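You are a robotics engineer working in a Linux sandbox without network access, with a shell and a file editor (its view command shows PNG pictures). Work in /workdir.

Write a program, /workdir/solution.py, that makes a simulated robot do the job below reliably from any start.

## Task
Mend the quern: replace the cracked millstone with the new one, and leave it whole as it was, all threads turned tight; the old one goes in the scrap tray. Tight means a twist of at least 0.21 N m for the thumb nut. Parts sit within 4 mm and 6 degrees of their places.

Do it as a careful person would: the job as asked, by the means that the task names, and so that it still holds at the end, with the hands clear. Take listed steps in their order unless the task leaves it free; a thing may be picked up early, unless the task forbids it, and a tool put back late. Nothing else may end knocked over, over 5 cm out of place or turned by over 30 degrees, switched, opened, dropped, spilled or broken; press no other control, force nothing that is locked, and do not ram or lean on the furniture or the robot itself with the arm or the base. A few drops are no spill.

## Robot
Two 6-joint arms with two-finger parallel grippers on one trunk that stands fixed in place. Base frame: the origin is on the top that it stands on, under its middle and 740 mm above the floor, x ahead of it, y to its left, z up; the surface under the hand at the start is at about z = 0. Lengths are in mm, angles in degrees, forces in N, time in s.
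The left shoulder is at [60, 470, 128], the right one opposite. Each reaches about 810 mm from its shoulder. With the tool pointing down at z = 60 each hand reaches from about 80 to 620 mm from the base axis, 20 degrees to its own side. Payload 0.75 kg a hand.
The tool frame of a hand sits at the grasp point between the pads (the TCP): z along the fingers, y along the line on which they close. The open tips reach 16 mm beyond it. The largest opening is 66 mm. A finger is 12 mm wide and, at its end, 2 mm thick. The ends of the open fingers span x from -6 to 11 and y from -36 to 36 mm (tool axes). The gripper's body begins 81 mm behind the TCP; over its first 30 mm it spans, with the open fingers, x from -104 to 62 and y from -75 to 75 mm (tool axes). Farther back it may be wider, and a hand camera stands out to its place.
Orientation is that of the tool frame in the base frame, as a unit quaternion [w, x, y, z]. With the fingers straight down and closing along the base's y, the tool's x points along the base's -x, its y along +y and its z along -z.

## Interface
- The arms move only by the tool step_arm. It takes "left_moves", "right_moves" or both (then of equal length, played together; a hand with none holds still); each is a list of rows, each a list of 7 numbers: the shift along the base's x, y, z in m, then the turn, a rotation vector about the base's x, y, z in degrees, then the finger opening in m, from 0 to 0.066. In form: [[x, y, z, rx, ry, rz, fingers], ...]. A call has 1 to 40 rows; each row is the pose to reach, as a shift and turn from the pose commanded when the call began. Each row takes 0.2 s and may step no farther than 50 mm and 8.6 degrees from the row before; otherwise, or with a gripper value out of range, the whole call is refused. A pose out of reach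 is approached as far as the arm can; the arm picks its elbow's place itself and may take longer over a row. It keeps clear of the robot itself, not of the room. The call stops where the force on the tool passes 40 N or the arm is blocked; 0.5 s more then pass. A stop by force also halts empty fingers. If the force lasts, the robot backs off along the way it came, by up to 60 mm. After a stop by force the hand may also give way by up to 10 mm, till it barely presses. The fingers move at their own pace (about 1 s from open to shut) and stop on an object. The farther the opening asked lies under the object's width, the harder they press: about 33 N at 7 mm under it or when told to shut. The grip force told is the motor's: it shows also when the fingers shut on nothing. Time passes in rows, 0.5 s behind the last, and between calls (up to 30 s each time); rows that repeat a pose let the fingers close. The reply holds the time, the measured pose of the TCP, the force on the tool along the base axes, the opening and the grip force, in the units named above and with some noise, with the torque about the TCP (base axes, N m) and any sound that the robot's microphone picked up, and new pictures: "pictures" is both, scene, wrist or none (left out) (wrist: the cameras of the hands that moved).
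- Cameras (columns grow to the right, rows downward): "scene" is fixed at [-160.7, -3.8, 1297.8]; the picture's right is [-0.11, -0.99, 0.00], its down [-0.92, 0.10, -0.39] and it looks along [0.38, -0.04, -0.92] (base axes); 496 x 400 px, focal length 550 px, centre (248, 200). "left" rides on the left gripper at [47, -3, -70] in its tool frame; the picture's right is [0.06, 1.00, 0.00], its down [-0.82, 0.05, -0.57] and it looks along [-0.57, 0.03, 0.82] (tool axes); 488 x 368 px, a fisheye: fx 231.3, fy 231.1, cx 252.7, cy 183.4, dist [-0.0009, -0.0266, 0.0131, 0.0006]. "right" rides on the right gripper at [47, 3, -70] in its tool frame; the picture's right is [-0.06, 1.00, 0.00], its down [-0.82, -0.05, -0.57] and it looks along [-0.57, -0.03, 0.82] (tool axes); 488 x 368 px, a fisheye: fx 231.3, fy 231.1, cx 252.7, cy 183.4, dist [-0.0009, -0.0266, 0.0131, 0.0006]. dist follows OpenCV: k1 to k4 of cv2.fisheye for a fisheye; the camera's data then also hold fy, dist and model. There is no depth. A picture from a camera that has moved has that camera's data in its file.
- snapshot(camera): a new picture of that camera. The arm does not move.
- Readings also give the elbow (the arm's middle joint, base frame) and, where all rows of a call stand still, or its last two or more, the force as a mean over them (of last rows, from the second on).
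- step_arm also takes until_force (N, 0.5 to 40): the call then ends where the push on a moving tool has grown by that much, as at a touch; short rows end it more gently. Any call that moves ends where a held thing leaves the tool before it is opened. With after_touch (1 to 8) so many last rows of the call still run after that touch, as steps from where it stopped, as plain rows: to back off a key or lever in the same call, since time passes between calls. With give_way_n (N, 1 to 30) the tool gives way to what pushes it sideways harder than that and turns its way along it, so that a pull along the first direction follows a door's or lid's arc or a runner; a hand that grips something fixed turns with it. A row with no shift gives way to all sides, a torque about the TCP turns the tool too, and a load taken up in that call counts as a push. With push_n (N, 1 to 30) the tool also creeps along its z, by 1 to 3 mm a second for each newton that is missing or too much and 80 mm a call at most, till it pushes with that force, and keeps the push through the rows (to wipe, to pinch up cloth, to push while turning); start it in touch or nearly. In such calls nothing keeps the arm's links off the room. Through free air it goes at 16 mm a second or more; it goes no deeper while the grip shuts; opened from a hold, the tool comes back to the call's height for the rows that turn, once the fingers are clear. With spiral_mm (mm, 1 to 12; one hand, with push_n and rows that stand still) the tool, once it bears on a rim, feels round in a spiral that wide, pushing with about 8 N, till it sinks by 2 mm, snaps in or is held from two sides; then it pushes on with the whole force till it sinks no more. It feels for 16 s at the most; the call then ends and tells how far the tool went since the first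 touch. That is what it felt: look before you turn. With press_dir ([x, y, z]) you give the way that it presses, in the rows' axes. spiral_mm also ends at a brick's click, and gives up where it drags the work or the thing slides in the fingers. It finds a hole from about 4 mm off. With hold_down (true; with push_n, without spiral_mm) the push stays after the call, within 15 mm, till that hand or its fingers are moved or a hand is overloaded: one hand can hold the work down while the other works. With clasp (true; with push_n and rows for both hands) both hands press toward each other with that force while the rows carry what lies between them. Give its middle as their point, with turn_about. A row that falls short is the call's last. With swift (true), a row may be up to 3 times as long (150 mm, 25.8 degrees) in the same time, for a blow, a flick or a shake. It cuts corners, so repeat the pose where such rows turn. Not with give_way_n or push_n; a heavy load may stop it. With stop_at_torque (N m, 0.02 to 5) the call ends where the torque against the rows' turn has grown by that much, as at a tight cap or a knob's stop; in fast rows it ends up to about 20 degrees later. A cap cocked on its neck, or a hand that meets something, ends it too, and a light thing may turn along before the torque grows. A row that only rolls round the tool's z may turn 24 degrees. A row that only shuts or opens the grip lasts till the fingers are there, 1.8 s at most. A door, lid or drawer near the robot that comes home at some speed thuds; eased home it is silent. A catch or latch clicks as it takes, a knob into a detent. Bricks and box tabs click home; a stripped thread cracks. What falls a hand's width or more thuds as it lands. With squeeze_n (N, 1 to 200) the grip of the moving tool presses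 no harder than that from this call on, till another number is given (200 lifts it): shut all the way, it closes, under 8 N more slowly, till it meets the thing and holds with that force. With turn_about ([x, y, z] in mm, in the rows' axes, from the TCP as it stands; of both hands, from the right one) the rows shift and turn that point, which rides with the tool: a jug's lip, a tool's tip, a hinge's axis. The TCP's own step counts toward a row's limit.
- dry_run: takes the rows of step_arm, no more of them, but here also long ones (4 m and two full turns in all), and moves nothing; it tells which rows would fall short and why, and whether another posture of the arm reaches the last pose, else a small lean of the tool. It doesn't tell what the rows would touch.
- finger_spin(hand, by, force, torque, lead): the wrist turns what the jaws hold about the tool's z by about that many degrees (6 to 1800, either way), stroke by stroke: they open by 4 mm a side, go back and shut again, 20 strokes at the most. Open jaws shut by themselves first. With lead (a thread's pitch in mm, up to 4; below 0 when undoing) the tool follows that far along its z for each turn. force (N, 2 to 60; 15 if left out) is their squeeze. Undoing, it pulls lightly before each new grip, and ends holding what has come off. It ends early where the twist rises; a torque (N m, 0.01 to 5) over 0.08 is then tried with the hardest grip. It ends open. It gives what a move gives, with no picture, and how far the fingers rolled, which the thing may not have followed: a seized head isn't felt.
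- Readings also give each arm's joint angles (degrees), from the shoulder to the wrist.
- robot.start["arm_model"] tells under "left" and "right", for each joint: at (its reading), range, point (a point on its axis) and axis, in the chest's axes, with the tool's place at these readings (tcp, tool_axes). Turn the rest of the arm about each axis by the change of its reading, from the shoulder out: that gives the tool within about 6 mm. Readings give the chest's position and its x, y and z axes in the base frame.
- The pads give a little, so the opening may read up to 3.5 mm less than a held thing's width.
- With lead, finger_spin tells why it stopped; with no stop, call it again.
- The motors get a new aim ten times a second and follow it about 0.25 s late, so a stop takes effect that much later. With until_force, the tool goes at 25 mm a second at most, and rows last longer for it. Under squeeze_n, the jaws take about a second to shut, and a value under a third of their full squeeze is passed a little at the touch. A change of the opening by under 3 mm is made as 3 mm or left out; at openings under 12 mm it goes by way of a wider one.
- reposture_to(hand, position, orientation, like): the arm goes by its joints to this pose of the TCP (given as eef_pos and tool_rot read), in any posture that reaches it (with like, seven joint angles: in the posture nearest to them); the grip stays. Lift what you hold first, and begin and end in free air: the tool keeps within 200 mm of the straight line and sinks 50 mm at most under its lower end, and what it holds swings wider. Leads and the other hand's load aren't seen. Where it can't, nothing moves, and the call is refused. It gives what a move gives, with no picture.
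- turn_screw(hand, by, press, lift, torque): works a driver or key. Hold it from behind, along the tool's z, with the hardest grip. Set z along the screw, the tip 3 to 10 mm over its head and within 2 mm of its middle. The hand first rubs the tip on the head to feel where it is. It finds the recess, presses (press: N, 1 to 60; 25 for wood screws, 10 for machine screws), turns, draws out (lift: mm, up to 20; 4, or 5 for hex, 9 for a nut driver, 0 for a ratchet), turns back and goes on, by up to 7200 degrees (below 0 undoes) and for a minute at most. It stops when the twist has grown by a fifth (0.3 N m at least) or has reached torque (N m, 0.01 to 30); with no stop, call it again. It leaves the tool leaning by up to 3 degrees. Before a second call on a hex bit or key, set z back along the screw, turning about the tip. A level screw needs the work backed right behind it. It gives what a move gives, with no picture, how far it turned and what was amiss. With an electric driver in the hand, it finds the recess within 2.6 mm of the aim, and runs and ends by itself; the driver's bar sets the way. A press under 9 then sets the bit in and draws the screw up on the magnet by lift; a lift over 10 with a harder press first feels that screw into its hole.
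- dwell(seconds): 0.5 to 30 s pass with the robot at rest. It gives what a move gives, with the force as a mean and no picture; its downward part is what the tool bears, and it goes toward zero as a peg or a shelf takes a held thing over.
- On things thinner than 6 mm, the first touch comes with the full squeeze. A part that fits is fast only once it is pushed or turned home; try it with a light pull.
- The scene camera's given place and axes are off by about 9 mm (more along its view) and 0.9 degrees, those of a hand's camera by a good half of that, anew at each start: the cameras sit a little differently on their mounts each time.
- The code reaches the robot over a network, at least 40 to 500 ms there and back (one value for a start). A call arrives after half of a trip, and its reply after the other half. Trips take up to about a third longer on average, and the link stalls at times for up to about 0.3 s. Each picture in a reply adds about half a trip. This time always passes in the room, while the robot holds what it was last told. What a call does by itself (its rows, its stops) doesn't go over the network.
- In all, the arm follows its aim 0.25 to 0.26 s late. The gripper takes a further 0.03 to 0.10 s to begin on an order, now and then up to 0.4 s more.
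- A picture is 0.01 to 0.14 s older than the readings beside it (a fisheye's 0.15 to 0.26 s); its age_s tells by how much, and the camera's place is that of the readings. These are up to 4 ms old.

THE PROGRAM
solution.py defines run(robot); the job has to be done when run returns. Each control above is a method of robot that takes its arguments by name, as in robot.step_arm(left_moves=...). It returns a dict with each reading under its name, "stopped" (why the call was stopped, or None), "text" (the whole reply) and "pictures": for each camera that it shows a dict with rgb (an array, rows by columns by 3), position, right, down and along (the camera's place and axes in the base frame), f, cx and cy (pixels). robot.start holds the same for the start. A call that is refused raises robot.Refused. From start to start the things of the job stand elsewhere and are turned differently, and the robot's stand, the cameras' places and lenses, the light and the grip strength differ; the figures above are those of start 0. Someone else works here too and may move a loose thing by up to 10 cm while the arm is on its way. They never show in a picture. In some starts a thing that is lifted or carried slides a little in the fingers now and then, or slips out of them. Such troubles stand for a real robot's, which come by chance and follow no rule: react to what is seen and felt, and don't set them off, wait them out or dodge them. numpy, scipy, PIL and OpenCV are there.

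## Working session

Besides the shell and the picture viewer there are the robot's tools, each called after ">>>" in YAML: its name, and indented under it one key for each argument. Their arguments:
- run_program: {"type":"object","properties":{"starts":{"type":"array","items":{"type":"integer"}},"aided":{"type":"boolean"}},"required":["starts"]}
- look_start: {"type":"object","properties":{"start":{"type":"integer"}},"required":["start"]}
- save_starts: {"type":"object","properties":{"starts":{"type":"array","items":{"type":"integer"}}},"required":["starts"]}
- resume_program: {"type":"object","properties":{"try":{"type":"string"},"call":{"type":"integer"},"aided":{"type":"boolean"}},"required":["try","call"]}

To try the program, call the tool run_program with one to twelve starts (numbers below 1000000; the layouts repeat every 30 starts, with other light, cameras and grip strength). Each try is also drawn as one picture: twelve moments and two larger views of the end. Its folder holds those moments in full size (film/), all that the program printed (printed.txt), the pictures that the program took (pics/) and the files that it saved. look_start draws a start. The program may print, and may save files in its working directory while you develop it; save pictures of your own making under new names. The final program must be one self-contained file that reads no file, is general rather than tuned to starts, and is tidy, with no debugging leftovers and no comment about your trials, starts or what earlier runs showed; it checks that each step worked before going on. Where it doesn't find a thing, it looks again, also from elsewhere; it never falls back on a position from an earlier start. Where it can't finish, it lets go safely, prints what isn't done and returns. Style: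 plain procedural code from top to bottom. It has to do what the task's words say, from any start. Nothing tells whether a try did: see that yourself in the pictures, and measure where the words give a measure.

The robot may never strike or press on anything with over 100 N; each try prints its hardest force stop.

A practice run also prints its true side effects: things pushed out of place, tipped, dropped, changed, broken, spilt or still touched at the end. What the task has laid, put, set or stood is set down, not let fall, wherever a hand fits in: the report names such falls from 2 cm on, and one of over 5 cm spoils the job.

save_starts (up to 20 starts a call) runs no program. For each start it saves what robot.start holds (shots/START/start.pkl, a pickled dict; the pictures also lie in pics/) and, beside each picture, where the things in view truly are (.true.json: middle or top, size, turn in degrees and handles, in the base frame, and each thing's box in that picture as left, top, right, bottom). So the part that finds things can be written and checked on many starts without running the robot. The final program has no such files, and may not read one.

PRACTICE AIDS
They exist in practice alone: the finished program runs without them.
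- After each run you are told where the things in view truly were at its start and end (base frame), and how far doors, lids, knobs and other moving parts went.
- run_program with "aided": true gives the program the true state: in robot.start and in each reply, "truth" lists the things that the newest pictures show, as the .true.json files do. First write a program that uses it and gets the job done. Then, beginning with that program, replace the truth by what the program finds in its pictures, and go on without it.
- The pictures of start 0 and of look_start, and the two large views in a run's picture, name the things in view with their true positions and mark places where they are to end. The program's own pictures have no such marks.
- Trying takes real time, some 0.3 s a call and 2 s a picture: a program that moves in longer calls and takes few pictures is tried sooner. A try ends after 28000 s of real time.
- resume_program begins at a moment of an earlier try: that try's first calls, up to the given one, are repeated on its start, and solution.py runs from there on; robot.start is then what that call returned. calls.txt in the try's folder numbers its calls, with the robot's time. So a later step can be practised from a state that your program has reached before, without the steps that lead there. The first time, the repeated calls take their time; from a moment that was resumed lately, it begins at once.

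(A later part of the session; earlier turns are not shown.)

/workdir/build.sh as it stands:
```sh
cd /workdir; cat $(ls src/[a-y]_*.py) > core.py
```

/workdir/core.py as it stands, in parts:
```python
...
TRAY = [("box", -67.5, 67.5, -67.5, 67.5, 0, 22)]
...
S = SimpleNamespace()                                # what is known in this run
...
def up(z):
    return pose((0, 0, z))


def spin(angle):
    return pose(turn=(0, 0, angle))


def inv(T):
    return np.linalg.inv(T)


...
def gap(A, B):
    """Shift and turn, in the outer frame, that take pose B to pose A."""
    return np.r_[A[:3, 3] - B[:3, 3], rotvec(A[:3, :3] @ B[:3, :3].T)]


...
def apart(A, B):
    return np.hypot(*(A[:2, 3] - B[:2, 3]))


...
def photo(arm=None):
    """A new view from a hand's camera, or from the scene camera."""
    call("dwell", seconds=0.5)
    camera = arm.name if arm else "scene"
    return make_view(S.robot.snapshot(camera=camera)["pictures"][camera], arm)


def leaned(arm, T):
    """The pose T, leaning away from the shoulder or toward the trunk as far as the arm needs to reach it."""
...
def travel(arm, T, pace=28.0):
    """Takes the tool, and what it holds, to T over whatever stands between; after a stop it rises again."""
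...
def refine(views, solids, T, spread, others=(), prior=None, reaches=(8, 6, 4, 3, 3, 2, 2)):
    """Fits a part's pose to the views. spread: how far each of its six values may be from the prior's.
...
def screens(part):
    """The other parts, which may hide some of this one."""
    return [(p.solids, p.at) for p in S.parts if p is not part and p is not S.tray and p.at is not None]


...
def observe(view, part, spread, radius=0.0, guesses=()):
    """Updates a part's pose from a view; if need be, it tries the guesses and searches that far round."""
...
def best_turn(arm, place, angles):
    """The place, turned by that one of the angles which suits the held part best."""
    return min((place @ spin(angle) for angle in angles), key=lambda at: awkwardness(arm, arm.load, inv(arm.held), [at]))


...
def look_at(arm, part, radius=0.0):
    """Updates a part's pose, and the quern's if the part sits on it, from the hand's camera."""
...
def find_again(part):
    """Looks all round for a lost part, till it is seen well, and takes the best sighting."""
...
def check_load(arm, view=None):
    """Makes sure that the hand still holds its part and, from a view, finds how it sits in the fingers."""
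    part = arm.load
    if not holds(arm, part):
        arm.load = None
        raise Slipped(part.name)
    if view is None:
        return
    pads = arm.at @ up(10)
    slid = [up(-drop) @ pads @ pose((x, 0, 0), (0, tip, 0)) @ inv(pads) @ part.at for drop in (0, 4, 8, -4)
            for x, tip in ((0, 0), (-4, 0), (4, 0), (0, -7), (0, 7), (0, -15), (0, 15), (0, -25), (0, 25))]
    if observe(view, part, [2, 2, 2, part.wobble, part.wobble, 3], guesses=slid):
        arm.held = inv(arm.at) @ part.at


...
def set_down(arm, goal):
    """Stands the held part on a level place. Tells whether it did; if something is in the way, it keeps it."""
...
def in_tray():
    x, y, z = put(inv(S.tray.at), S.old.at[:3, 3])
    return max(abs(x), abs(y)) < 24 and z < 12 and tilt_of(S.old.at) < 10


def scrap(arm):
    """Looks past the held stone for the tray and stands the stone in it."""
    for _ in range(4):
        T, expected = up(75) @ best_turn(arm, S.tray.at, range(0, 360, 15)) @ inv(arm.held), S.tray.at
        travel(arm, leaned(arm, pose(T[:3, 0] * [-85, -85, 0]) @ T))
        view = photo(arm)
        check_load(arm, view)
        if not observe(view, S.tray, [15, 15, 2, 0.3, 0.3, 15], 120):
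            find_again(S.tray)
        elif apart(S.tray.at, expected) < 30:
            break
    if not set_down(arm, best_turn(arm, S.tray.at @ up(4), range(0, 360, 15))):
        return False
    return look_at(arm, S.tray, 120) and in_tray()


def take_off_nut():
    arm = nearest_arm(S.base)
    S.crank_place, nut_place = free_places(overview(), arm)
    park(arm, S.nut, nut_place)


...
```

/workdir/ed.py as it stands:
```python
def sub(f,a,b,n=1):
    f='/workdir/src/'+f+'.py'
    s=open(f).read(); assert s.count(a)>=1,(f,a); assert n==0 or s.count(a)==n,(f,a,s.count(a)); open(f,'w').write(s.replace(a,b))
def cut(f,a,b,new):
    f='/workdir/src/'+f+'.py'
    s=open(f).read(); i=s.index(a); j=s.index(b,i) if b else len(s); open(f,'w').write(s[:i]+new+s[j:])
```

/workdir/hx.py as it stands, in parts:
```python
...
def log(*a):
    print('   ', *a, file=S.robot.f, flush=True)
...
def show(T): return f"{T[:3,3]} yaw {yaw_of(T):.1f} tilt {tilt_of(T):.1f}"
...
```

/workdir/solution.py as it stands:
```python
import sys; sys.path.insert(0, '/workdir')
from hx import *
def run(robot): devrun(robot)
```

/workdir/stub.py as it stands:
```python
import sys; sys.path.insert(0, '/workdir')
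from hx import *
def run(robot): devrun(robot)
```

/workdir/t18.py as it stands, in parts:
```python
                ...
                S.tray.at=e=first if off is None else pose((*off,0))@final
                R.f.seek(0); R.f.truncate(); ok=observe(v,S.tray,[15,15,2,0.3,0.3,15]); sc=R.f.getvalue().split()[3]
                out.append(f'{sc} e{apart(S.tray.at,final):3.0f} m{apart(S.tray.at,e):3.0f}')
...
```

View /workdir/v/a.png

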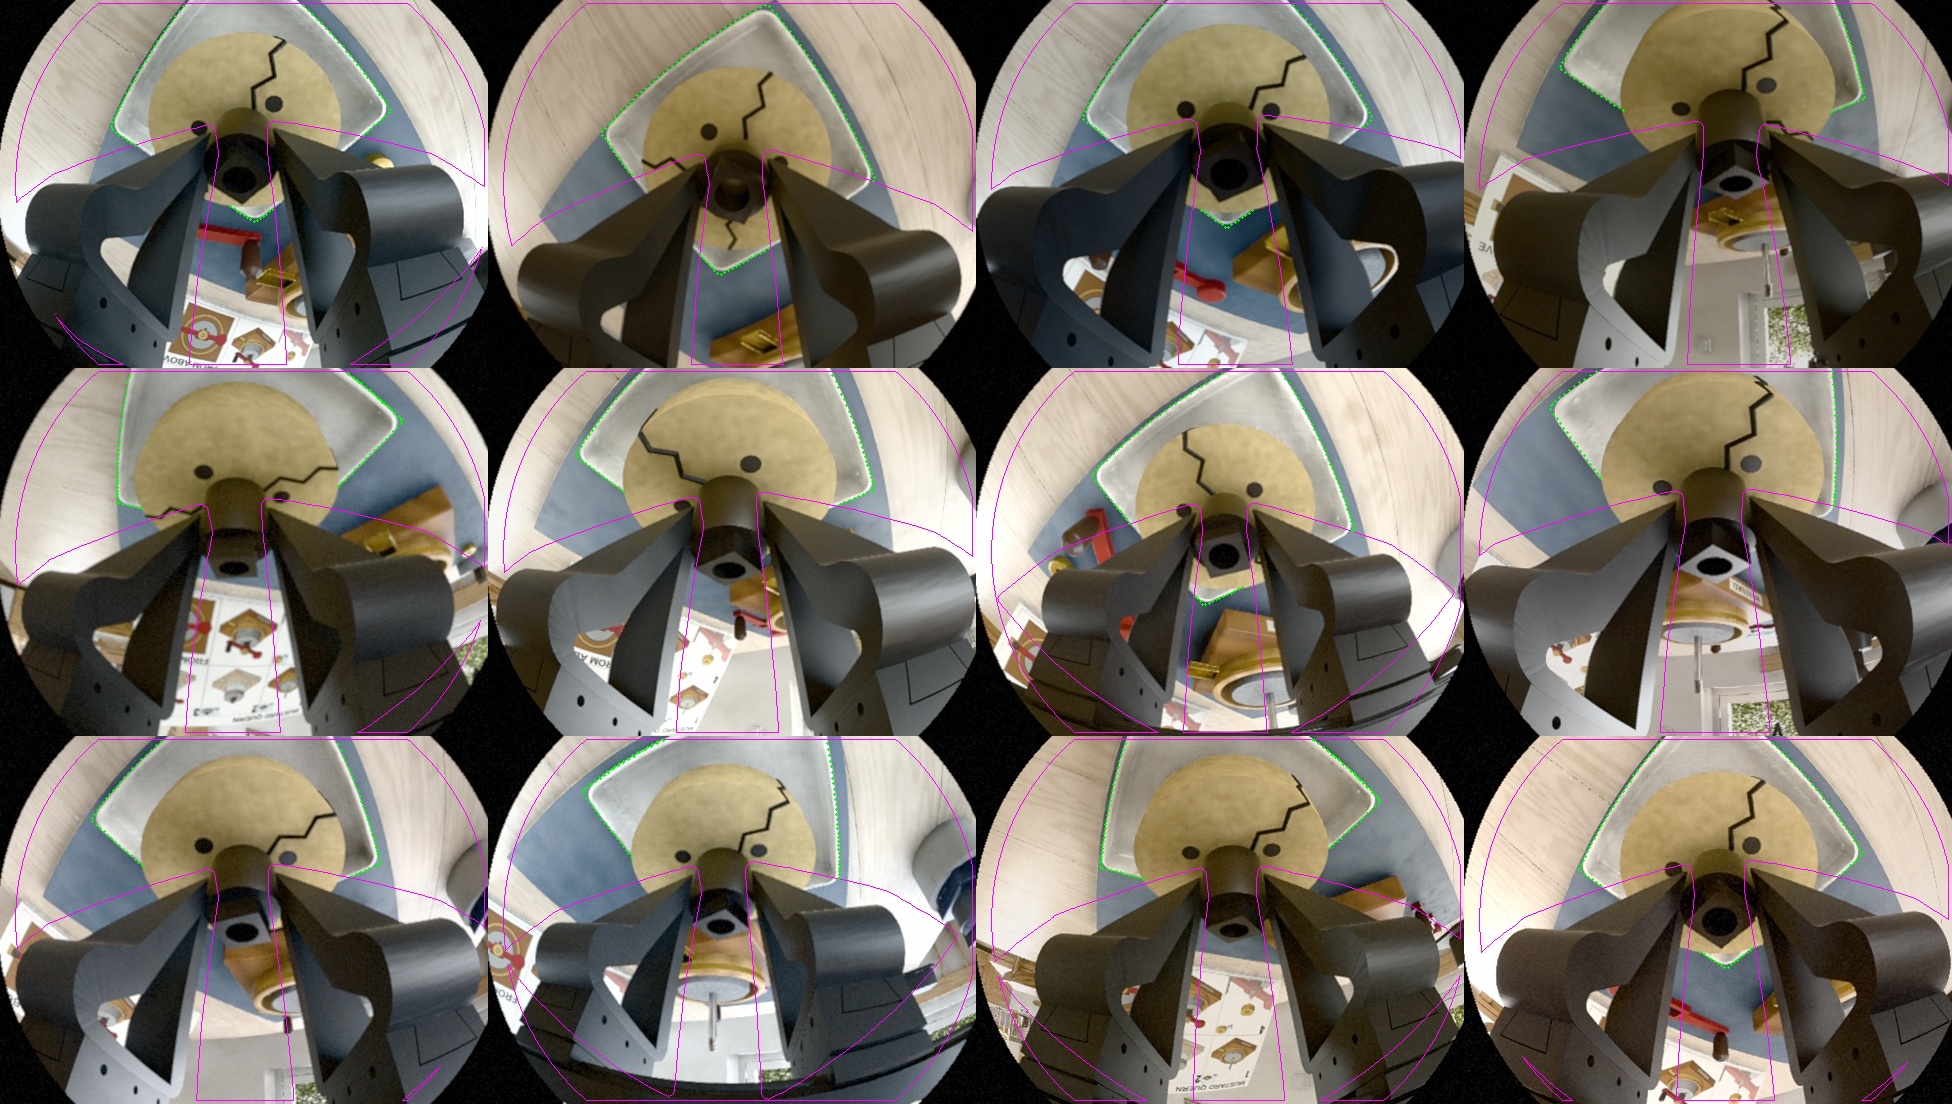

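```bash
cd /workdir; export OMP_NUM_THREADS=1; python3 - <<'E'
from ed import *
cut('h_job','def scrap(arm):','def take_off_nut','''def scrap(arm):
    """Brings the stone over the tray, makes sure that the tray is still there, and stands the stone in it."""
    def goal():
        return best_turn(arm, S.tray.at @ up(4), range(0, 360, 15))

    travel(arm, leaned(arm, up(30) @ goal() @ inv(arm.held)))
    view = photo(arm)
    check_load(arm, view)
    T, sure = refine([view], TRAY, S.tray.at, [3, 3, 2, 0.3, 0.3, 3], screens(S.tray))
    log("tray check %.2f" % sure, show(T), gap(T, S.tray.at))
    if sure < 0.65 or apart(T, S.tray.at) > 9:
        find_again(S.tray)
    if set_down(arm, goal()):
        return look_at(arm, S.tray, 120) and in_tray()
    find_again(S.tray)
    return False


''')
sub('g_hands','''    if observe(view, part, [2, 2, 2, part.wobble, part.wobble, 3], guesses=slid):''','''    slid += [part.at @ spin(turn) for turn in (-10, -5, 5, 10)]
    if observe(view, part, [2, 2, 2, part.wobble, part.wobble, 3], guesses=slid):''')
E
sh build.sh; sed -i 's/R.f.seek(0); R.f.truncate(); ok=observe(v,S.tray,\[15,15,2,0.3,0.3,15\]); sc=R.f.getvalue().split()\[3\]/S.tray.at,sc=refine([v],TRAY,e,[3,3,2,0.3,0.3,3],screens(S.tray)); sc="%.2f"%sc/' t18.py; python3 t18.py 031 034 035 038 041 043; cat v/cal_all.txt
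```

```text
031_start35 lean  0 n  78 0.85 e  0 m  1 | 0.46 e  6 m  6 | 0.79 e  9 m  4 | 0.36 e 32 m  1 | 0.29 e 45 m  2 | 0.14 e 81 m  0 | 0.55 e 84 m  1
031_start36 lean 15 n  62 0.82 e  0 m  2 | 0.87 e  5 m  7 | 0.72 e  7 m  5 | 0.38 e 32 m  3 | 0.46 e 45 m  1 | 0.11 e 81 m  1 | 0.19 e 86 m  3
031_start37 lean 19 n  89 0.78 e  5 m  3 | 0.67 e 10 m  7 | 0.86 e  7 m  6 | 0.26 e 34 m  5 | 0.55 e 45 m  5 | 0.05 e 81 m  1 | 0.24 e 85 m  1
031_start42 lean  1 n  81 0.83 e  0 m  3 | 0.28 e  7 m  6 | 0.76 e  9 m  4 | 0.17 e 33 m  2 | 0.36 e 45 m  1 | 0.28 e 80 m  0 | 0.45 e 84 m  1
031_start43 lean 20 n  93 0.91 e  1 m  2 | 0.66 e  7 m  7 | 0.88 e  7 m  5 | 0.21 e 32 m  1 | 0.43 e 45 m  1 | 0.16 e 81 m  1 | 0.42 e 85 m  0
031_start49 lean  3 n  94 0.92 e  1 m  2 | 0.54 e  9 m  4 | 0.79 e  9 m  4 | 0.44 e 33 m  3 | 0.16 e 45 m  1 | 0.27 e 81 m  1 | 0.48 e 83 m  1
034_start30 lean  5 n  80 0.85 e  4 m  3 | 0.54 e  8 m  4 | 0.84 e  6 m  7 | 0.26 e 32 m  1 | 0.61 e 45 m  2 | 0.17 e 81 m  0 | 0.17 e 86 m  1
034_start31 lean 19 n  62 0.92 e  3 m  3 | 0.36 e 11 m  2 | 0.61 e 11 m  3 | 0.05 e 32 m  2 | 0.79 e 45 m  3 | 0.08 e 81 m  0 | 0.25 e 86 m  1
034_start38 lean 25 n  63 0.86 e  2 m  3 | 0.78 e  7 m  6 | 0.84 e 12 m  5 | 0.25 e 33 m  4 | 0.30 e 45 m  1 | 0.42 e 80 m  1 | 0.23 e 85 m  1
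034_start47 lean 11 n  87 0.90 e  0 m  4 | 0.54 e  7 m  6 | 0.75 e 11 m  3 | 0.40 e 32 m  1 | 0.44 e 45 m  2 | 0.26 e 80 m  1 | 0.08 e 86 m  2
035_start32 lean 20 n  91 0.54 e  6 m  5 | 0.23 e 12 m  3 | 0.84 e  7 m  5 | 0.18 e 32 m  1 | 0.41 e 45 m  3 | 0.12 e 80 m  0 | 0.05 e 85 m  1
035_start33 lean 18 n  66 0.86 e  0 m  3 | 0.53 e 10 m  2 | 0.72 e  8 m  4 | 0.15 e 31 m  4 | 0.73 e 45 m  2 | 0.05 e 82 m  2 | 0.06 e 85 m  1
035_start39 lean 16 n  89 0.93 e  0 m  4 | 0.43 e  7 m  5 | 0.81 e  7 m  6 | 0.19 e 31 m  1 | 0.54 e 45 m  2 | 0.35 e 81 m  0 | 0.06 e 85 m  1
035_start40 lean 25 n  62 0.87 e  8 m  1 | 0.59 e  7 m  4 | 0.78 e  6 m  6 | 0.30 e 31 m  1 | 0.60 e 44 m  3 | 0.05 e 80 m  0 | 0.20 e 84 m  2
035_start41 lean  1 n  87 0.86 e  0 m  5 | 0.87 e  3 m  8 | 0.79 e  9 m  4 | 0.27 e 32 m  1 | 0.36 e 45 m  1 | 0.33 e 80 m  0 | 0.54 e 79 m  7
035_start46 lean 21 n  69 0.83 e  6 m  3 | 0.47 e  9 m  3 | 0.75 e 11 m  3 | 0.30 e 32 m  5 | 0.61 e 45 m  2 | 0.11 e 81 m  1 | 0.43 e 85 m  1
038_start64 lean 24 n  59 0.86 e  0 m  5 | 0.69 e  8 m  6 | 0.79 e 11 m  6 | 0.24 e 32 m  1 | 0.44 e 45 m  1 | 0.16 e 81 m  1 | 0.19 e 84 m  1
038_start65 lean  3 n  81 0.86 e  0 m  3 | 0.90 e  3 m  8 | 0.78 e 10 m  6 | 0.28 e 32 m  1 | 0.32 e 45 m  2 | 0.15 e 80 m  0 | 0.47 e 86 m  2
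038_start69 lean 16 n 108 0.86 e  0 m  4 | 0.39 e  6 m  6 | 0.75 e  8 m  5 | 0.18 e 31 m  0 | 0.49 e 45 m  2 | 0.18 e 81 m  0 | 0.17 e 81 m  6
038_start71 lean  0 n  76 0.83 e  0 m  2 | 0.90 e  3 m  8 | 0.71 e  8 m  4 | 0.14 e 32 m  1 | 0.37 e 45 m  0 | 0.35 e 81 m  1 | 0.46 e 81 m  6
038_start74 lean 26 n  57 0.84 e  0 m  1 | 0.82 e  5 m  7 | 0.56 e  9 m  3 | 0.30 e 31 m  5 | 0.31 e 45 m  1 | 0.14 e 81 m  2 | 0.23 e 84 m  2
038_start78 lean 25 n  77 0.88 e  0 m  3 | 0.57 e  5 m  6 | 0.86 e 13 m  6 | 0.27 e 33 m  4 | 0.28 e 45 m  2 | 0.26 e 81 m  0 | 0.13 e 84 m  1
041_start73 lean 20 n  63 0.87 e  0 m  2 | 0.64 e  7 m  4 | 0.73 e 10 m  4 | 0.17 e 31 m  1 | 0.57 e 45 m  1 | 0.12 e 80 m  1 | 0.43 e 87 m  2
043_start60 lean  4 n  93 0.89 e  0 m  3 | 0.79 e  4 m  7 | 0.74 e  9 m  4 | 0.43 e 32 m  1 | 0.59 e 45 m  2 | 0.20 e 81 m  1 | 0.15 e 85 m  1
043_start61 lean 19 n  54 0.95 e  5 m  2 | 0.38 e 10 m  2 | 0.58 e 11 m  3 | 0.21 e 31 m  4 | 0.79 e 45 m  1 | 0.09 e 81 m  0 | 0.26 e 85 m  1
043_start66 lean 16 n  65 0.88 e  0 m  4 | 0.79 e  5 m  7 | 0.63 e  9 m  4 | 0.38 e 31 m  3 | 0.40 e 45 m  1 | 0.14 e 81 m  1 | 0.48 e 87 m  3
043_start67 lean 19 n  82 0.91 e  7 m  2 | 0.56 e 10 m  2 | 0.62 e  9 m  3 | 0.09 e 32 m  1 | 0.81 e 45 m  3 | 0.07 e 81 m  1 | 0.16 e 85 m  0
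043_start70 lean 24 n  85 0.88 e  0 m  5 | 0.60 e  5 m  6 | 0.58 e 14 m  5 | 0.48 e 34 m  5 | 0.17 e 45 m  2 | 0.16 e 80 m  1 | 0.09 e 85 m  0
043_start72 lean  0 n  84 0.86 e  0 m  2 | 0.39 e  9 m  2 | 0.82 e  9 m  6 | 0.30 e 33 m  2 | 0.36 e 45 m  2 | 0.33 e 81 m  0 | 0.48 e 84 m  1
031_start35 20 0.73 0.80 [-0.5  0.6 -1.5  1.7 -0.4  2.9] [-3.9  2.5 -3.5  0.3 -0.1 -0.2] [ 0.3  0.9 -1.4 -1.7 -0.  -3.2] [-6.4 -0.8  7.1 -0.4  0.2 -0. ]
031_start36 18 0.75 0.83 [-0.1  0.5 -1.1 -3.4  0.1 -0.6] [-10.2  -2.   10.5  -0.3  -0.3   0. ] [-0.7  0.8 -1.6  3.5 -2.7 -1.3] [-8.4  0.8  1.1 -0.5  0.3 -0. ]
031_start37 19 0.67 0.77 [ 0.3  0.7 -1.5  0.5 -1.1  2.1] [ 0.6 -0.7 -0.3 -0.5  0.2 -0.2] [-0.1  1.  -1.5 -2.   1.9  2.4] [ 4.7  0.8  2.2 -0.   0.2 -0.1]
031_start42 18 0.75 0.82 [ 0.1  0.4 -1.   0.6 -1.2  1.2] [-3.9 -1.5  3.2 -0.   0.1 -0. ] [-0.1  0.8 -1.2 -1.8  1.5  3.3] [-2.1  3.5  6.5 -0.4  0.  -0. ]
031_start43 18 0.74 0.82 [-0.4  0.8 -1.1 -0.2 -0.1 -1.6] [-3.4  3.6 11.5 -0.1  0.6  0. ] [-1.5  0.7 -1.4  2.8  0.3  0.4] [-4.1  0.5  3.9  0.   0.3  0. ]
```

```bash
cd /workdir; sed -i 's/if sure < 0.65 or apart(T, S.tray.at) > 9:/if sure < 0.75 or apart(T, S.tray.at) > 9:/' src/h_job.py; sh build.sh; cp stub.py solution.py; python3 -c "import core"
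```

```text
(no output)
```

>>> run_program:
  starts: [62,63,68,70,75,76,77,79]
  aided: true

```text
start 62: the program ran to its end; ended at 1032 s after 537 calls; force stops 0; side effects: none; picture: runs/044_start62/film.png
truly, at the start (base frame, mm): quern base middle [306.0, 53.0, 75.0], turned -107.0 degrees; millstone middle [319.0, 292.0, 40.0], turned -125.0 degrees; quern crank middle [308.0, 60.0, 140.0], turned -107.0 degrees; thumb nut middle [309.0, 62.0, 130.0], turned -107.0 degrees; cracked millstone middle [309.0, 62.0, 94.0], turned -107.0 degrees; scrap top [251.0, -140.0, 15.0], turned -94.0 degrees; scrap tray middle [251.0, -140.0, 22.0], turned -94.0 degrees; quern board middle [335.0, 47.0, 6.0], turned -94.0 degrees; quern leaflet middle [631.0, -14.0, 133.0], turned -90.0 degrees
truly, at the end (base frame, mm): quern base middle [297.0, 56.0, 75.0], turned -112.0 degrees; millstone middle [300.0, 66.0, 94.0], turned -112.0 degrees; quern crank middle [299.0, 64.0, 139.0], turned -112.0 degrees; thumb nut middle [300.0, 65.0, 130.0], turned -89.0 degrees; cracked millstone middle [246.0, -144.0, 44.0], turned 56.0 degrees; scrap top [251.0, -140.0, 15.0], turned -94.0 degrees; scrap tray middle [251.0, -140.0, 22.0], turned -94.0 degrees
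CHECKPOINT 0 71
CHECKPOINT 1 184
CHECKPOINT 2 220
CHECKPOINT 3 271
CHECKPOINT 4 323
CHECKPOINT 5 373
CHECKPOINT 6 532
mended
calls 537 real 2146 cpu 110

start 63: the program ran to its end; ended at 946 s after 641 calls; force stops 0; side effects: none; picture: runs/044_start63/film.png
truly, at the start (base frame, mm): quern base middle [300.0, 34.0, 75.0], turned -96.0 degrees; millstone middle [317.0, 202.0, 40.0], turned 141.0 degrees; quern crank middle [300.0, 41.0, 140.0], turned -96.0 degrees; thumb nut middle [301.0, 43.0, 130.0], turned -96.0 degrees; cracked millstone middle [301.0, 43.0, 94.0], turned -96.0 degrees; scrap top [250.0, -147.0, 15.0], turned -94.0 degrees; scrap tray middle [250.0, -147.0, 22.0], turned -94.0 degrees; quern board middle [334.0, 41.0, 6.0], turned -94.0 degrees; quern leaflet middle [651.0, -42.0, 133.0], turned -92.0 degrees
truly, at the end (base frame, mm): quern base middle [298.0, 37.0, 75.0], turned -97.0 degrees; millstone middle [298.0, 47.0, 94.0], turned -97.0 degrees; quern crank middle [297.0, 45.0, 139.0], turned -97.0 degrees; thumb nut middle [299.0, 46.0, 130.0], turned 138.0 degrees; cracked millstone middle [252.0, -149.0, 44.0], turned -109.0 degrees; scrap top [250.0, -146.0, 15.0], turned -94.0 degrees; scrap tray middle [250.0, -146.0, 22.0], turned -94.0 degrees
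CHECKPOINT 0 71
CHECKPOINT 1 196
CHECKPOINT 2 230
CHECKPOINT 3 280
CHECKPOINT 4 342
The crank slipped out of the fingers; looking for it.
CHECKPOINT 5 495
CHECKPOINT 6 636
mended
calls 641 real 2215 cpu 119

start 68: the simulator could not run this start; take another

start 70: the program ran to its end; ended at 777 s after 535 calls; force stops 0; side effects: none; picture: runs/044_start70/film.png
truly, at the start (base frame, mm): quern base middle [293.0, 71.0, 75.0], turned -107.0 degrees; millstone middle [275.0, 271.0, 40.0], turned 146.0 degrees; quern crank middle [295.0, 78.0, 140.0], turned -107.0 degrees; thumb nut middle [295.0, 80.0, 130.0], turned -107.0 degrees; cracked millstone middle [295.0, 80.0, 94.0], turned -107.0 degrees; scrap top [263.0, -139.0, 15.0], turned -79.0 degrees; scrap tray middle [263.0, -139.0, 22.0], turned -79.0 degrees; quern board middle [294.0, 64.0, 6.0], turned -79.0 degrees; quern leaflet middle [636.0, 36.0, 133.0], turned -84.0 degrees
truly, at the end (base frame, mm): quern base middle [290.0, 72.0, 75.0], turned -108.0 degrees; millstone middle [292.0, 81.0, 94.0], turned -108.0 degrees; quern crank middle [292.0, 79.0, 139.0], turned -108.0 degrees; thumb nut middle [293.0, 81.0, 130.0], turned 133.0 degrees; cracked millstone middle [259.0, -142.0, 44.0], turned -154.0 degrees; scrap top [263.0, -138.0, 15.0], turned -79.0 degrees; scrap tray middle [263.0, -138.0, 22.0], turned -79.0 degrees
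CHECKPOINT 0 71
CHECKPOINT 1 189
CHECKPOINT 2 223
CHECKPOINT 3 270
CHECKPOINT 4 334
CHECKPOINT 5 383
CHECKPOINT 6 530
mended
calls 535 real 1914 cpu 116

start 75: the program ran to its end; ended at 901 s after 544 calls; force stops 0; side effects: none; picture: runs/044_start75/film.png
truly, at the start (base frame, mm): quern base middle [299.0, -6.0, 75.0], turned -102.0 degrees; millstone middle [127.0, 166.0, 38.0], turned 159.0 degrees; quern crank middle [300.0, 1.0, 140.0], turned -102.0 degrees; thumb nut middle [301.0, 3.0, 130.0], turned -102.0 degrees; cracked millstone middle [301.0, 3.0, 94.0], turned -102.0 degrees; scrap top [234.0, -200.0, 15.0], turned -88.0 degrees; scrap tray middle [234.0, -200.0, 22.0], turned -88.0 degrees; quern board middle [298.0, -5.0, 6.0], turned -88.0 degrees; quern leaflet middle [656.0, -33.0, 133.0], turned -92.0 degrees
truly, at the end (base frame, mm): quern base middle [297.0, -4.0, 75.0], turned -102.0 degrees; millstone middle [299.0, 6.0, 94.0], turned -103.0 degrees; quern crank middle [298.0, 4.0, 139.0], turned -103.0 degrees; thumb nut middle [299.0, 5.0, 130.0], turned 142.0 degrees; cracked millstone middle [229.0, -196.0, 44.0], turned -104.0 degrees; scrap top [234.0, -199.0, 15.0], turned -88.0 degrees; scrap tray middle [234.0, -199.0, 22.0], turned -88.0 degrees
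CHECKPOINT 0 70
CHECKPOINT 1 193
CHECKPOINT 2 228
CHECKPOINT 3 275
CHECKPOINT 4 341
CHECKPOINT 5 396
CHECKPOINT 6 539
mended
calls 544 real 2006 cpu 106

start 76: the simulator could not run this start; take another

start 77: the simulator could not run this start; take another

start 79: the program ran to its end; ended at 854 s after 533 calls; force stops 0; side effects: none; picture: runs/044_start79/film.png
truly, at the start (base frame, mm): quern base middle [340.0, -37.0, 75.0], turned -71.0 degrees; millstone middle [290.0, 180.0, 40.0], turned -75.0 degrees; quern crank middle [338.0, -30.0, 140.0], turned -71.0 degrees; thumb nut middle [337.0, -28.0, 130.0], turned -71.0 degrees; cracked millstone middle [337.0, -28.0, 94.0], turned -71.0 degrees; scrap top [265.0, -263.0, 15.0], turned -84.0 degrees; scrap tray middle [265.0, -263.0, 22.0], turned -84.0 degrees; quern board middle [314.0, -63.0, 6.0], turned -84.0 degrees; quern leaflet middle [630.0, 67.0, 133.0], turned -94.0 degrees
truly, at the end (base frame, mm): quern base middle [338.0, -38.0, 75.0], turned -70.0 degrees; millstone middle [335.0, -30.0, 94.0], turned -71.0 degrees; quern crank middle [335.0, -31.0, 139.0], turned -70.0 degrees; thumb nut middle [334.0, -29.0, 130.0], turned 176.0 degrees; cracked millstone middle [260.0, -264.0, 44.0], turned 139.0 degrees; scrap top [265.0, -263.0, 15.0], turned -84.0 degrees; scrap tray middle [265.0, -263.0, 22.0], turned -84.0 degrees
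CHECKPOINT 0 73
CHECKPOINT 1 192
CHECKPOINT 2 226
CHECKPOINT 3 272
CHECKPOINT 4 327
CHECKPOINT 5 381
CHECKPOINT 6 528
mended
calls 533 real 2080 cpu 120
```

```bash
cd /workdir; dmesg 2>/dev/null | tail -20; free -m; cat /sys/fs/cgroup/memory.events /sys/fs/cgroup/memory.peak 2>/dev/null; for s in 68 76 77; do d=runs/044_start$s; ls -la $d | head -20; tail -3 $d/log.txt | cut -c1-200; cat $d/printed.txt | tail -5; done; python3 sm.py 044; cat v/cal_all.txt | cut -c1-150
```

```text
               total        used        free      shared  buff/cache   available
Mem:            3984         375        2613          13        1242        3609
Swap:              0           0           0
total 196
drwxr-xr-x   4 agent agent  4096 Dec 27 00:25 .
drwxr-xr-x 105 agent agent  4096 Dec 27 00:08 ..
drwxr-xr-x   2 agent agent 32768 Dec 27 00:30 .link
-rw-r--r--   1 agent agent  9933 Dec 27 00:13 ck_0.pkl
-rw-r--r--   1 agent agent 10266 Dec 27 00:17 ck_1.pkl
-rw-r--r--   1 agent agent 10266 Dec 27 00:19 ck_2.pkl
-rw-r--r--   1 agent agent 10426 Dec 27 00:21 ck_3.pkl
-rw-r--r--   1 agent agent 10588 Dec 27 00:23 ck_4.pkl
-rw-r--r--   1 agent agent 10747 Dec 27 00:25 ck_5.pkl
-rw-r--r--   1 agent agent 63690 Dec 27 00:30 log.txt
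drwxr-xr-x   2 agent agent  4096 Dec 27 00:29 pics
-rw-r--r--   1 agent agent   101 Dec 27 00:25 printed.txt
-rw-r--r--   1 agent agent    90 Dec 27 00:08 solution.py
493 step_arm t=821.8  l rows=2 at=[356.   43.1 148.2] tilt=[0. 0.] j7=-159.9 F=[-1.0, 0.0, -1.7] T=[-0.12, -0.01, 0.0] w=44.4/0.1
494 step_arm t=825.5  l rows=8 at=[356.5  42.  155.3] tilt=[-0.4 -0.1] j7=-0.7 F=[-2.1, 3.2, -1.1] T=[-0.07, -0.06, 0.03] w=44.4/0.1
495 step_arm t=828.0  l rows=8 at=[356.5  42.2 155.5] tilt=[-0.3 -0.2] j7=159.6 F=[1.0, -0.9, -1.2] T=[0.02, 0.03, 0.01] w=44.4/0.0
CHECKPOINT 1 191
CHECKPOINT 2 228
CHECKPOINT 3 279
CHECKPOINT 4 333
CHECKPOINT 5 382
total 208
drwxr-xr-x   4 agent agent  4096 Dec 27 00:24 .
drwxr-xr-x 105 agent agent  4096 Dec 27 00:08 ..
drwxr-xr-x   2 agent agent 32768 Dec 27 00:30 .link
-rw-r--r--   1 agent agent  9933 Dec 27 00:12 ck_0.pkl
-rw-r--r--   1 agent agent 10266 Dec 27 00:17 ck_1.pkl
-rw-r--r--   1 agent agent 10266 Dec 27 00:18 ck_2.pkl
-rw-r--r--   1 agent agent 10426 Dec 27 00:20 ck_3.pkl
-rw-r--r--   1 agent agent 10588 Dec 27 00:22 ck_4.pkl
-rw-r--r--   1 agent agent 10747 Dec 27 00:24 ck_5.pkl
-rw-r--r--   1 agent agent 66164 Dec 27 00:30 log.txt
drwxr-xr-x   2 agent agent 12288 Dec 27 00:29 pics
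-rw-r--r--   1 agent agent   101 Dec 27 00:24 printed.txt
-rw-r--r--   1 agent agent    90 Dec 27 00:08 solution.py
510 step_arm t=742.4 stop_at_torque=0.15 l rows=33 at=[295.   63.7 144.7] tilt=[-0.2 -0.2] j7=-111.4 F=[-1.0, 2.0, 0.0] T=[-0.2, -0.03, -0.23] w=28.1/33.1 STOPPED stopped in row 24 (left hand): the to
511 step_arm t=743.6  l rows=1 at=[295.   63.7 144.8] tilt=[-0.1 -0. ] j7=-111.0 F=[-1.6, 2.6, 0.1] T=[-0.26, -0.08, 0.06] w=28.1/33.3
512 step_arm t=744.4  l rows=1 at=[295.   63.7 144.8] tilt=[-0.1 -0. ] j7=-111.2 F=[-0.8, 2.9, 0.1] T=[-0.14, -0.02, 0.27] w=28.1/32.9
CHECKPOINT 1 199
CHECKPOINT 2 233
CHECKPOINT 3 281
CHECKPOINT 4 333
CHECKPOINT 5 382
total 188
drwxr-xr-x   4 agent agent  4096 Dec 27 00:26 .
drwxr-xr-x 105 agent agent  4096 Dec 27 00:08 ..
drwxr-xr-x   2 agent agent 28672 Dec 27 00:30 .link
-rw-r--r--   1 agent agent  9933 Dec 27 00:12 ck_0.pkl
-rw-r--r--   1 agent agent 10266 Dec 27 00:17 ck_1.pkl
-rw-r--r--   1 agent agent 10266 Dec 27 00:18 ck_2.pkl
-rw-r--r--   1 agent agent 10426 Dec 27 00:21 ck_3.pkl
-rw-r--r--   1 agent agent 10588 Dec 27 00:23 ck_4.pkl
-rw-r--r--   1 agent agent 10747 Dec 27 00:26 ck_5.pkl
-rw-r--r--   1 agent agent 59927 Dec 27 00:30 log.txt
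drwxr-xr-x   2 agent agent  4096 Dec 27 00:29 pics
-rw-r--r--   1 agent agent   101 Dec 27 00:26 printed.txt
-rw-r--r--   1 agent agent    90 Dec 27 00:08 solution.py
466 step_arm t=784.9 squeeze_n=200 l rows=2 at=[335.   15.7 150.7] tilt=[0.3 0.1] j7=-159.7 F=[-1.4, 3.0, -2.0] T=[0.0, -0.01, 0.02] w=44.1/0.0
467 step_arm t=790.0  l rows=8 at=[335.9  14.6 149.3] tilt=[-0.  -0.1] j7=-0.4 F=[1.3, -1.6, 0.3] T=[0.03, 0.01, -0.02] w=44.1/0.2
468 step_arm t=793.2  l rows=8 at=[335.6  15.6 151.8] tilt=[ 0.3 -0.1] j7=159.5 F=[-1.7, 3.5, -1.3] T=[-0.06, 0.01, -0.03] w=44.1/0.0
CHECKPOINT 1 182
CHECKPOINT 2 219
CHECKPOINT 3 267
CHECKPOINT 4 318
CHECKPOINT 5 379
== 044_start62
 ck 71 184 220 271 323 373 532 t 1032.3 fmax (17, 177)
  319 on0F 0.4 | 369 on0T -1.3 | 418 on0T 7.8 | 527 tight 0.4 | 532 mended | 537 calls 537 real 2146 cpu 110
== 044_start63
 ck 71 196 230 280 342 495 636 t 946.1 fmax (18, 443)
 low 446:crank:0.33
  338 on0F 0.2 | 362 STOPPED stopped in row 5 (left hand): the held thing left the tool; the commanded pose is  | 362  # heard: thud | 491 on0T -0.1 | 535 on0T 8.3 | 631 tight 0.37 | 636 mended | 641 calls 641 real 2215 cpu 119
  P: The crank slipped out of the fingers; looking for it.
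== 044_start68
 ck 75 191 228 279 333 382 t 828.0 fmax (13, 184)
  329 on0F 0.3 | 378 on0T -1.0 | 420 on0T 9.1
== 044_start70
 ck 71 189 223 270 334 383 530 t 777.1 fmax (13, 452)
  330 on0F 0.0 | 379 on0T -0.7 | 423 on0T 8.8 | 525 tight 0.37 | 530 mended | 535 calls 535 real 1914 cpu 116
== 044_start75
 ck 70 193 228 275 341 396 539 t 900.6 fmax (12, 433)
  337 on0F -0.3 | 392 on0T -0.8 | 438 on0T 8.4 | 534 tight 0.37 | 539 mended | 544 calls 544 real 2006 cpu 106
== 044_start76
 ck 73 199 233 281 333 382 t 744.4 fmax (14, 326)
  329 on0F 0.2 | 378 on0T -0.5 | 419 on0T 8.6
== 044_start77
 ck 74 182 219 267 318 379 t 793.2 fmax (16, 212)
  314 on0F -0.1 | 375 on0T -1.0 | 421 on0T 10.4
== 044_start79
 ck 73 192 226 272 327 381 528 t 853.7 fmax (16, 219)
  323 on0F 0.1 | 377 on0T -1.5 | 428 on0T 8.4 | 523 tight 0.4 | 528 mended | 533 calls 533 real 2080 cpu 120
031_start35 20 0.73 0.80 [-0.5  0.6 -1.5  1.7 -0.4  2.9] [-3.9  2.5 -3.5  0.3 -0.1 -0.2] [ 0.3  0.9 -1.4 -1.7 -0.  -3.2] [-6.4 -0.8  7.1 -0.4  0.2 -0.
031_start36 18 0.75 0.83 [-0.1  0.5 -1.1 -3.4  0.1 -0.6] [-10.2  -2.   10.5  -0.3  -0.3   0. ] [-0.7  0.8 -1.6  3.5 -2.7 -1.3] [-8.4  0.8  1.1 -0.5  0
031_start37 19 0.67 0.77 [ 0.3  0.7 -1.5  0.5 -1.1  2.1] [ 0.6 -0.7 -0.3 -0.5  0.2 -0.2] [-0.1  1.  -1.5 -2.   1.9  2.4] [ 4.7  0.8  2.2 -0.   0.2 -0.
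031_start42 18 0.75 0.82 [ 0.1  0.4 -1.   0.6 -1.2  1.2] [-3.9 -1.5  3.2 -0.   0.1 -0. ] [-0.1  0.8 -1.2 -1.8  1.5  3.3] [-2.1  3.5  6.5 -0.4  0.  -0.
031_start43 18 0.74 0.82 [-0.4  0.8 -1.1 -0.2 -0.1 -1.6] [-3.4  3.6 11.5 -0.1  0.6  0. ] [-1.5  0.7 -1.4  2.8  0.3  0.4] [-4.1  0.5  3.9  0.   0.3  0.
031_start49 20 0.69 0.79 [-2.3  0.3 -0.7  4.2 -0.3  0.6] [ 4.1 -0.2 -6.1 -0.3  0.5 -0.1] [ 0.1  0.8 -1.  -0.4 -2.1 -3.1] [ 3.6 -2.9  0.5 -0.5 -0.6 -0.
034_start30 18 0.72 0.79 [-0.9  0.6 -1.   1.1  2.3  2.4] [ 1.4 -3.6 -0.1  0.6 -0.2 -0. ] [ 1.1  0.7 -0.8 -2.6 -0.1 -7.3] [-1.3 -1.6  4.8 -0.2 -0.4 -0.
034_start31 19 0.72 0.81 [-0.4  0.8 -1.1 -0.5  1.   3.3] [ 3.4 -3.8 -1.7  0.4  0.   0. ] [-0.1  0.8 -1.3  0.7 -0.4 -4.2] [-2.7 -2.1  4.2 -0.4  0.4 -0.
034_start38 20 0.68 0.79 [ 0.6  0.8 -1.4  0.  -0.9  0.3] [ 4.1  4.6 -2.9 -0.   0.7  0. ] [-0.5  1.  -1.3 -0.8  2.2 -2.5] [-3.7 -5.4 -3.7 -0.2 -0.2 -0.
034_start47 20 0.70 0.80 [ 1.5  1.2 -2.1 -4.4  1.6  2.7] [-8.  -5.4  1.6 -0.2  0.1  0. ] [ 1.2  0.9 -1.2 -2.7 -0.5  3. ] [-6.3 -2.7  2.6 -0.5  0.5 -0.
035_start32 18 0.78 0.82 [-0.8  0.4 -0.7  1.2  1.4 -2.2] [-0.2 -7.  -6.9 -0.1  0.1 -0. ] [ 2.   1.1 -1.3 -4.7 -0.4  2.5] [-0.3 -3.4 -4.2 -0.3  0.2 -0.
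035_start33 18 0.76 0.83 [ 1.4  0.9 -1.4 -3.2 -0.1 -2.6] [-4.2 -2.7 -4.9 -0.1 -0.3 -0.1] [-0.5  1.2 -1.3 -0.6  3.1 -0. ] [-0.2 -7.2  4.1 -0.1  0.3 -0.
035_start39 20 0.62 0.74 [-1.5  0.4 -0.5  1.8 -1.1  2.2] [-6.7  1.1 -3.   0.4  0.3 -0.1] [-2.1  0.6 -1.3  5.1 -0.7 -4. ] [-6.7 -1.   3.2 -0.3 -0.1  0.
035_start40 18 0.59 0.78 [ 0.4  0.9 -1.2 -1.   2.2 -0.5] [-3.7 -0.3  2.6  0.  -0.1 -0. ] [ 1.2  1.6 -1.8 -4.3  2.3 -2.9] [-5.4 -1.7  6.9  0.1  0.1  0.
035_start41 18 0.70 0.78 [ 0.8  0.6 -0.9 -1.4 -0.6  5.7] [ 1.3  5.3  5.2  0.1  0.  -0. ] [ 0.2  0.8 -1.1 -1.6  0.9 -0.2] [-3.2  1.4  2.9  0.4 -0.2 -0.
035_start46 18 0.72 0.81 [-0.8  0.2 -0.7  1.8 -0.5 -3. ] [-6.7 -3.8 -4.7 -0.4  0.9  0. ] [-0.5  0.8 -1.6  0.2  1.5 -1.3] [ 0.8  3.6 -7.7 -0.2 -0.3 -0.
038_start32 18 0.77 0.82 [-0.7  0.4 -0.7  1.2  1.4 -2.1] [-0.2 -6.9 -7.3 -0.1  0.1  0. ] [ 2.   1.1 -1.4 -4.7 -0.4  2.4] [-0.5 -3.4 -4.3 -0.3  0.3 -0.
038_start64 20 0.70 0.79 [ 0.   0.6 -0.9 -0.2  0.1  1.4] [-4.1  0.7  5.1  0.1 -0.1 -0.1] [-1.4  0.3 -0.5  2.7  0.8  4.6] [-1.9  1.5  3.6 -0.6 -0.4 -0.
038_start65 20 0.72 0.80 [-0.5  0.7 -1.6  1.7 -0.4  2.6] [ 2.9 -2.7 -3.1  0.4 -0.2 -0.1] [ 0.3  0.8 -1.2 -1.7 -0.2 -3.4] [-4.1  4.9 -1.4  0.3 -0.2  0.
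038_start69 19 0.72 0.81 [-1.6  0.4 -0.5  1.7 -1.2  2.9] [-5.8  0.9 11.6 -0.4 -0.  -0.1] [-2.2  0.6 -1.3  5.1 -0.7 -3.8] [ 5.4  2.9  6.6 -0.5  0.5  0.
038_start71 18 0.76 0.81 [ 0.8  0.6 -0.9 -1.3 -0.7  5.2] [ 4.7 -1.2  1.9 -0.7  0.6 -0.1] [ 0.2  0.7 -1.  -1.6  0.9 -0.1] [-8.2 -1.8  4.5 -0.5 -0.1 -0.
038_start73 18 0.72 0.81 [-0.5  0.7 -0.9 -0.1 -0.2 -1.9] [ 2.4  3.4 -7.7 -0.2  0.2  0. ] [-1.5  0.6 -1.3  2.7  0.3  1. ] [-4.7  4.1  2.7 -0.3 -0.  -0.
038_start74 19 0.73 0.80 [-0.5  0.5 -0.9 -0.2  1.9 -1.8] [ 0.4 -0.7 -9.1 -0.  -0.1  0. ] [ 0.   0.3 -0.9  1.1 -0.4 -3.1] [-5.5 -5.5  3.4 -0.2  0.2 -0.
038_start78 18 0.66 0.77 [ 1.7  1.3 -1.3 -3.1 -0.1  2.4] [ 2.1 -3.8 -1.9  0.2 -0.1  0. ] [ 1.3  1.5 -1.6 -4.7  1.6  1.7] [-0.2  7.8 -0.6 -0.2  0.5  0.
043_start60 18 0.79 0.83 [-0.9  0.7 -1.2  1.   2.4  3. ] [ 1.3  1.4  0.1  0.3 -0.3  0.1] [ 1.1  0.8 -0.9 -2.6 -0.2 -7.9] [ 5.5  0.5 -8.1 -0.4 -0.4 -0.
043_start61 19 0.71 0.80 [-0.4  0.8 -1.1 -0.4  0.9  3.5] [-3.2  1.9 -3.4  0.   0.3  0. ] [-0.2  0.6 -1.1  0.8 -0.5 -4.4] [-7.3 -1.1  7.2 -0.6 -0.2 -0.
043_start66 18 0.73 0.79 [-0.1  0.6 -1.2 -3.4  0.1 -1.1] [ 3.5  4.9 -4.8 -0.2 -0.   0. ] [-0.7  0.6 -1.4  3.5 -2.8 -1.2] [-4.2  2.9  1.5 -0.9  0.6  0.
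043_start67 19 0.71 0.77 [ 0.3  0.6 -1.5  0.5 -1.1  2.6] [-2.3  0.8 10.2 -0.3  0.5  0. ] [ 0.   1.2 -1.7 -2.1  2.1  2.7] [  3.9   8.2 -12.4  -0.6  -0.
043_start70 18 0.76 0.81 [ 0.7  0.5 -0.8 -0.9  2.1  0. ] [-10.7   1.9  13.5  -0.1  -0.1  -0. ] [ 1.6  1.3 -1.4 -4.5  2.3 -2.3] [ 2.8 -3.5 -5.1 -0.4 -0
043_start72 18 0.80 0.84 [ 0.1  0.5 -1.   0.6 -1.3  1.4] [-3.   2.8  4.6  0.5 -0.2  0.1] [ 0.   0.9 -1.3 -2.1  1.5  2.8] [-2.5 -2.3 -0.1 -0.1 -0.2 -0.
```

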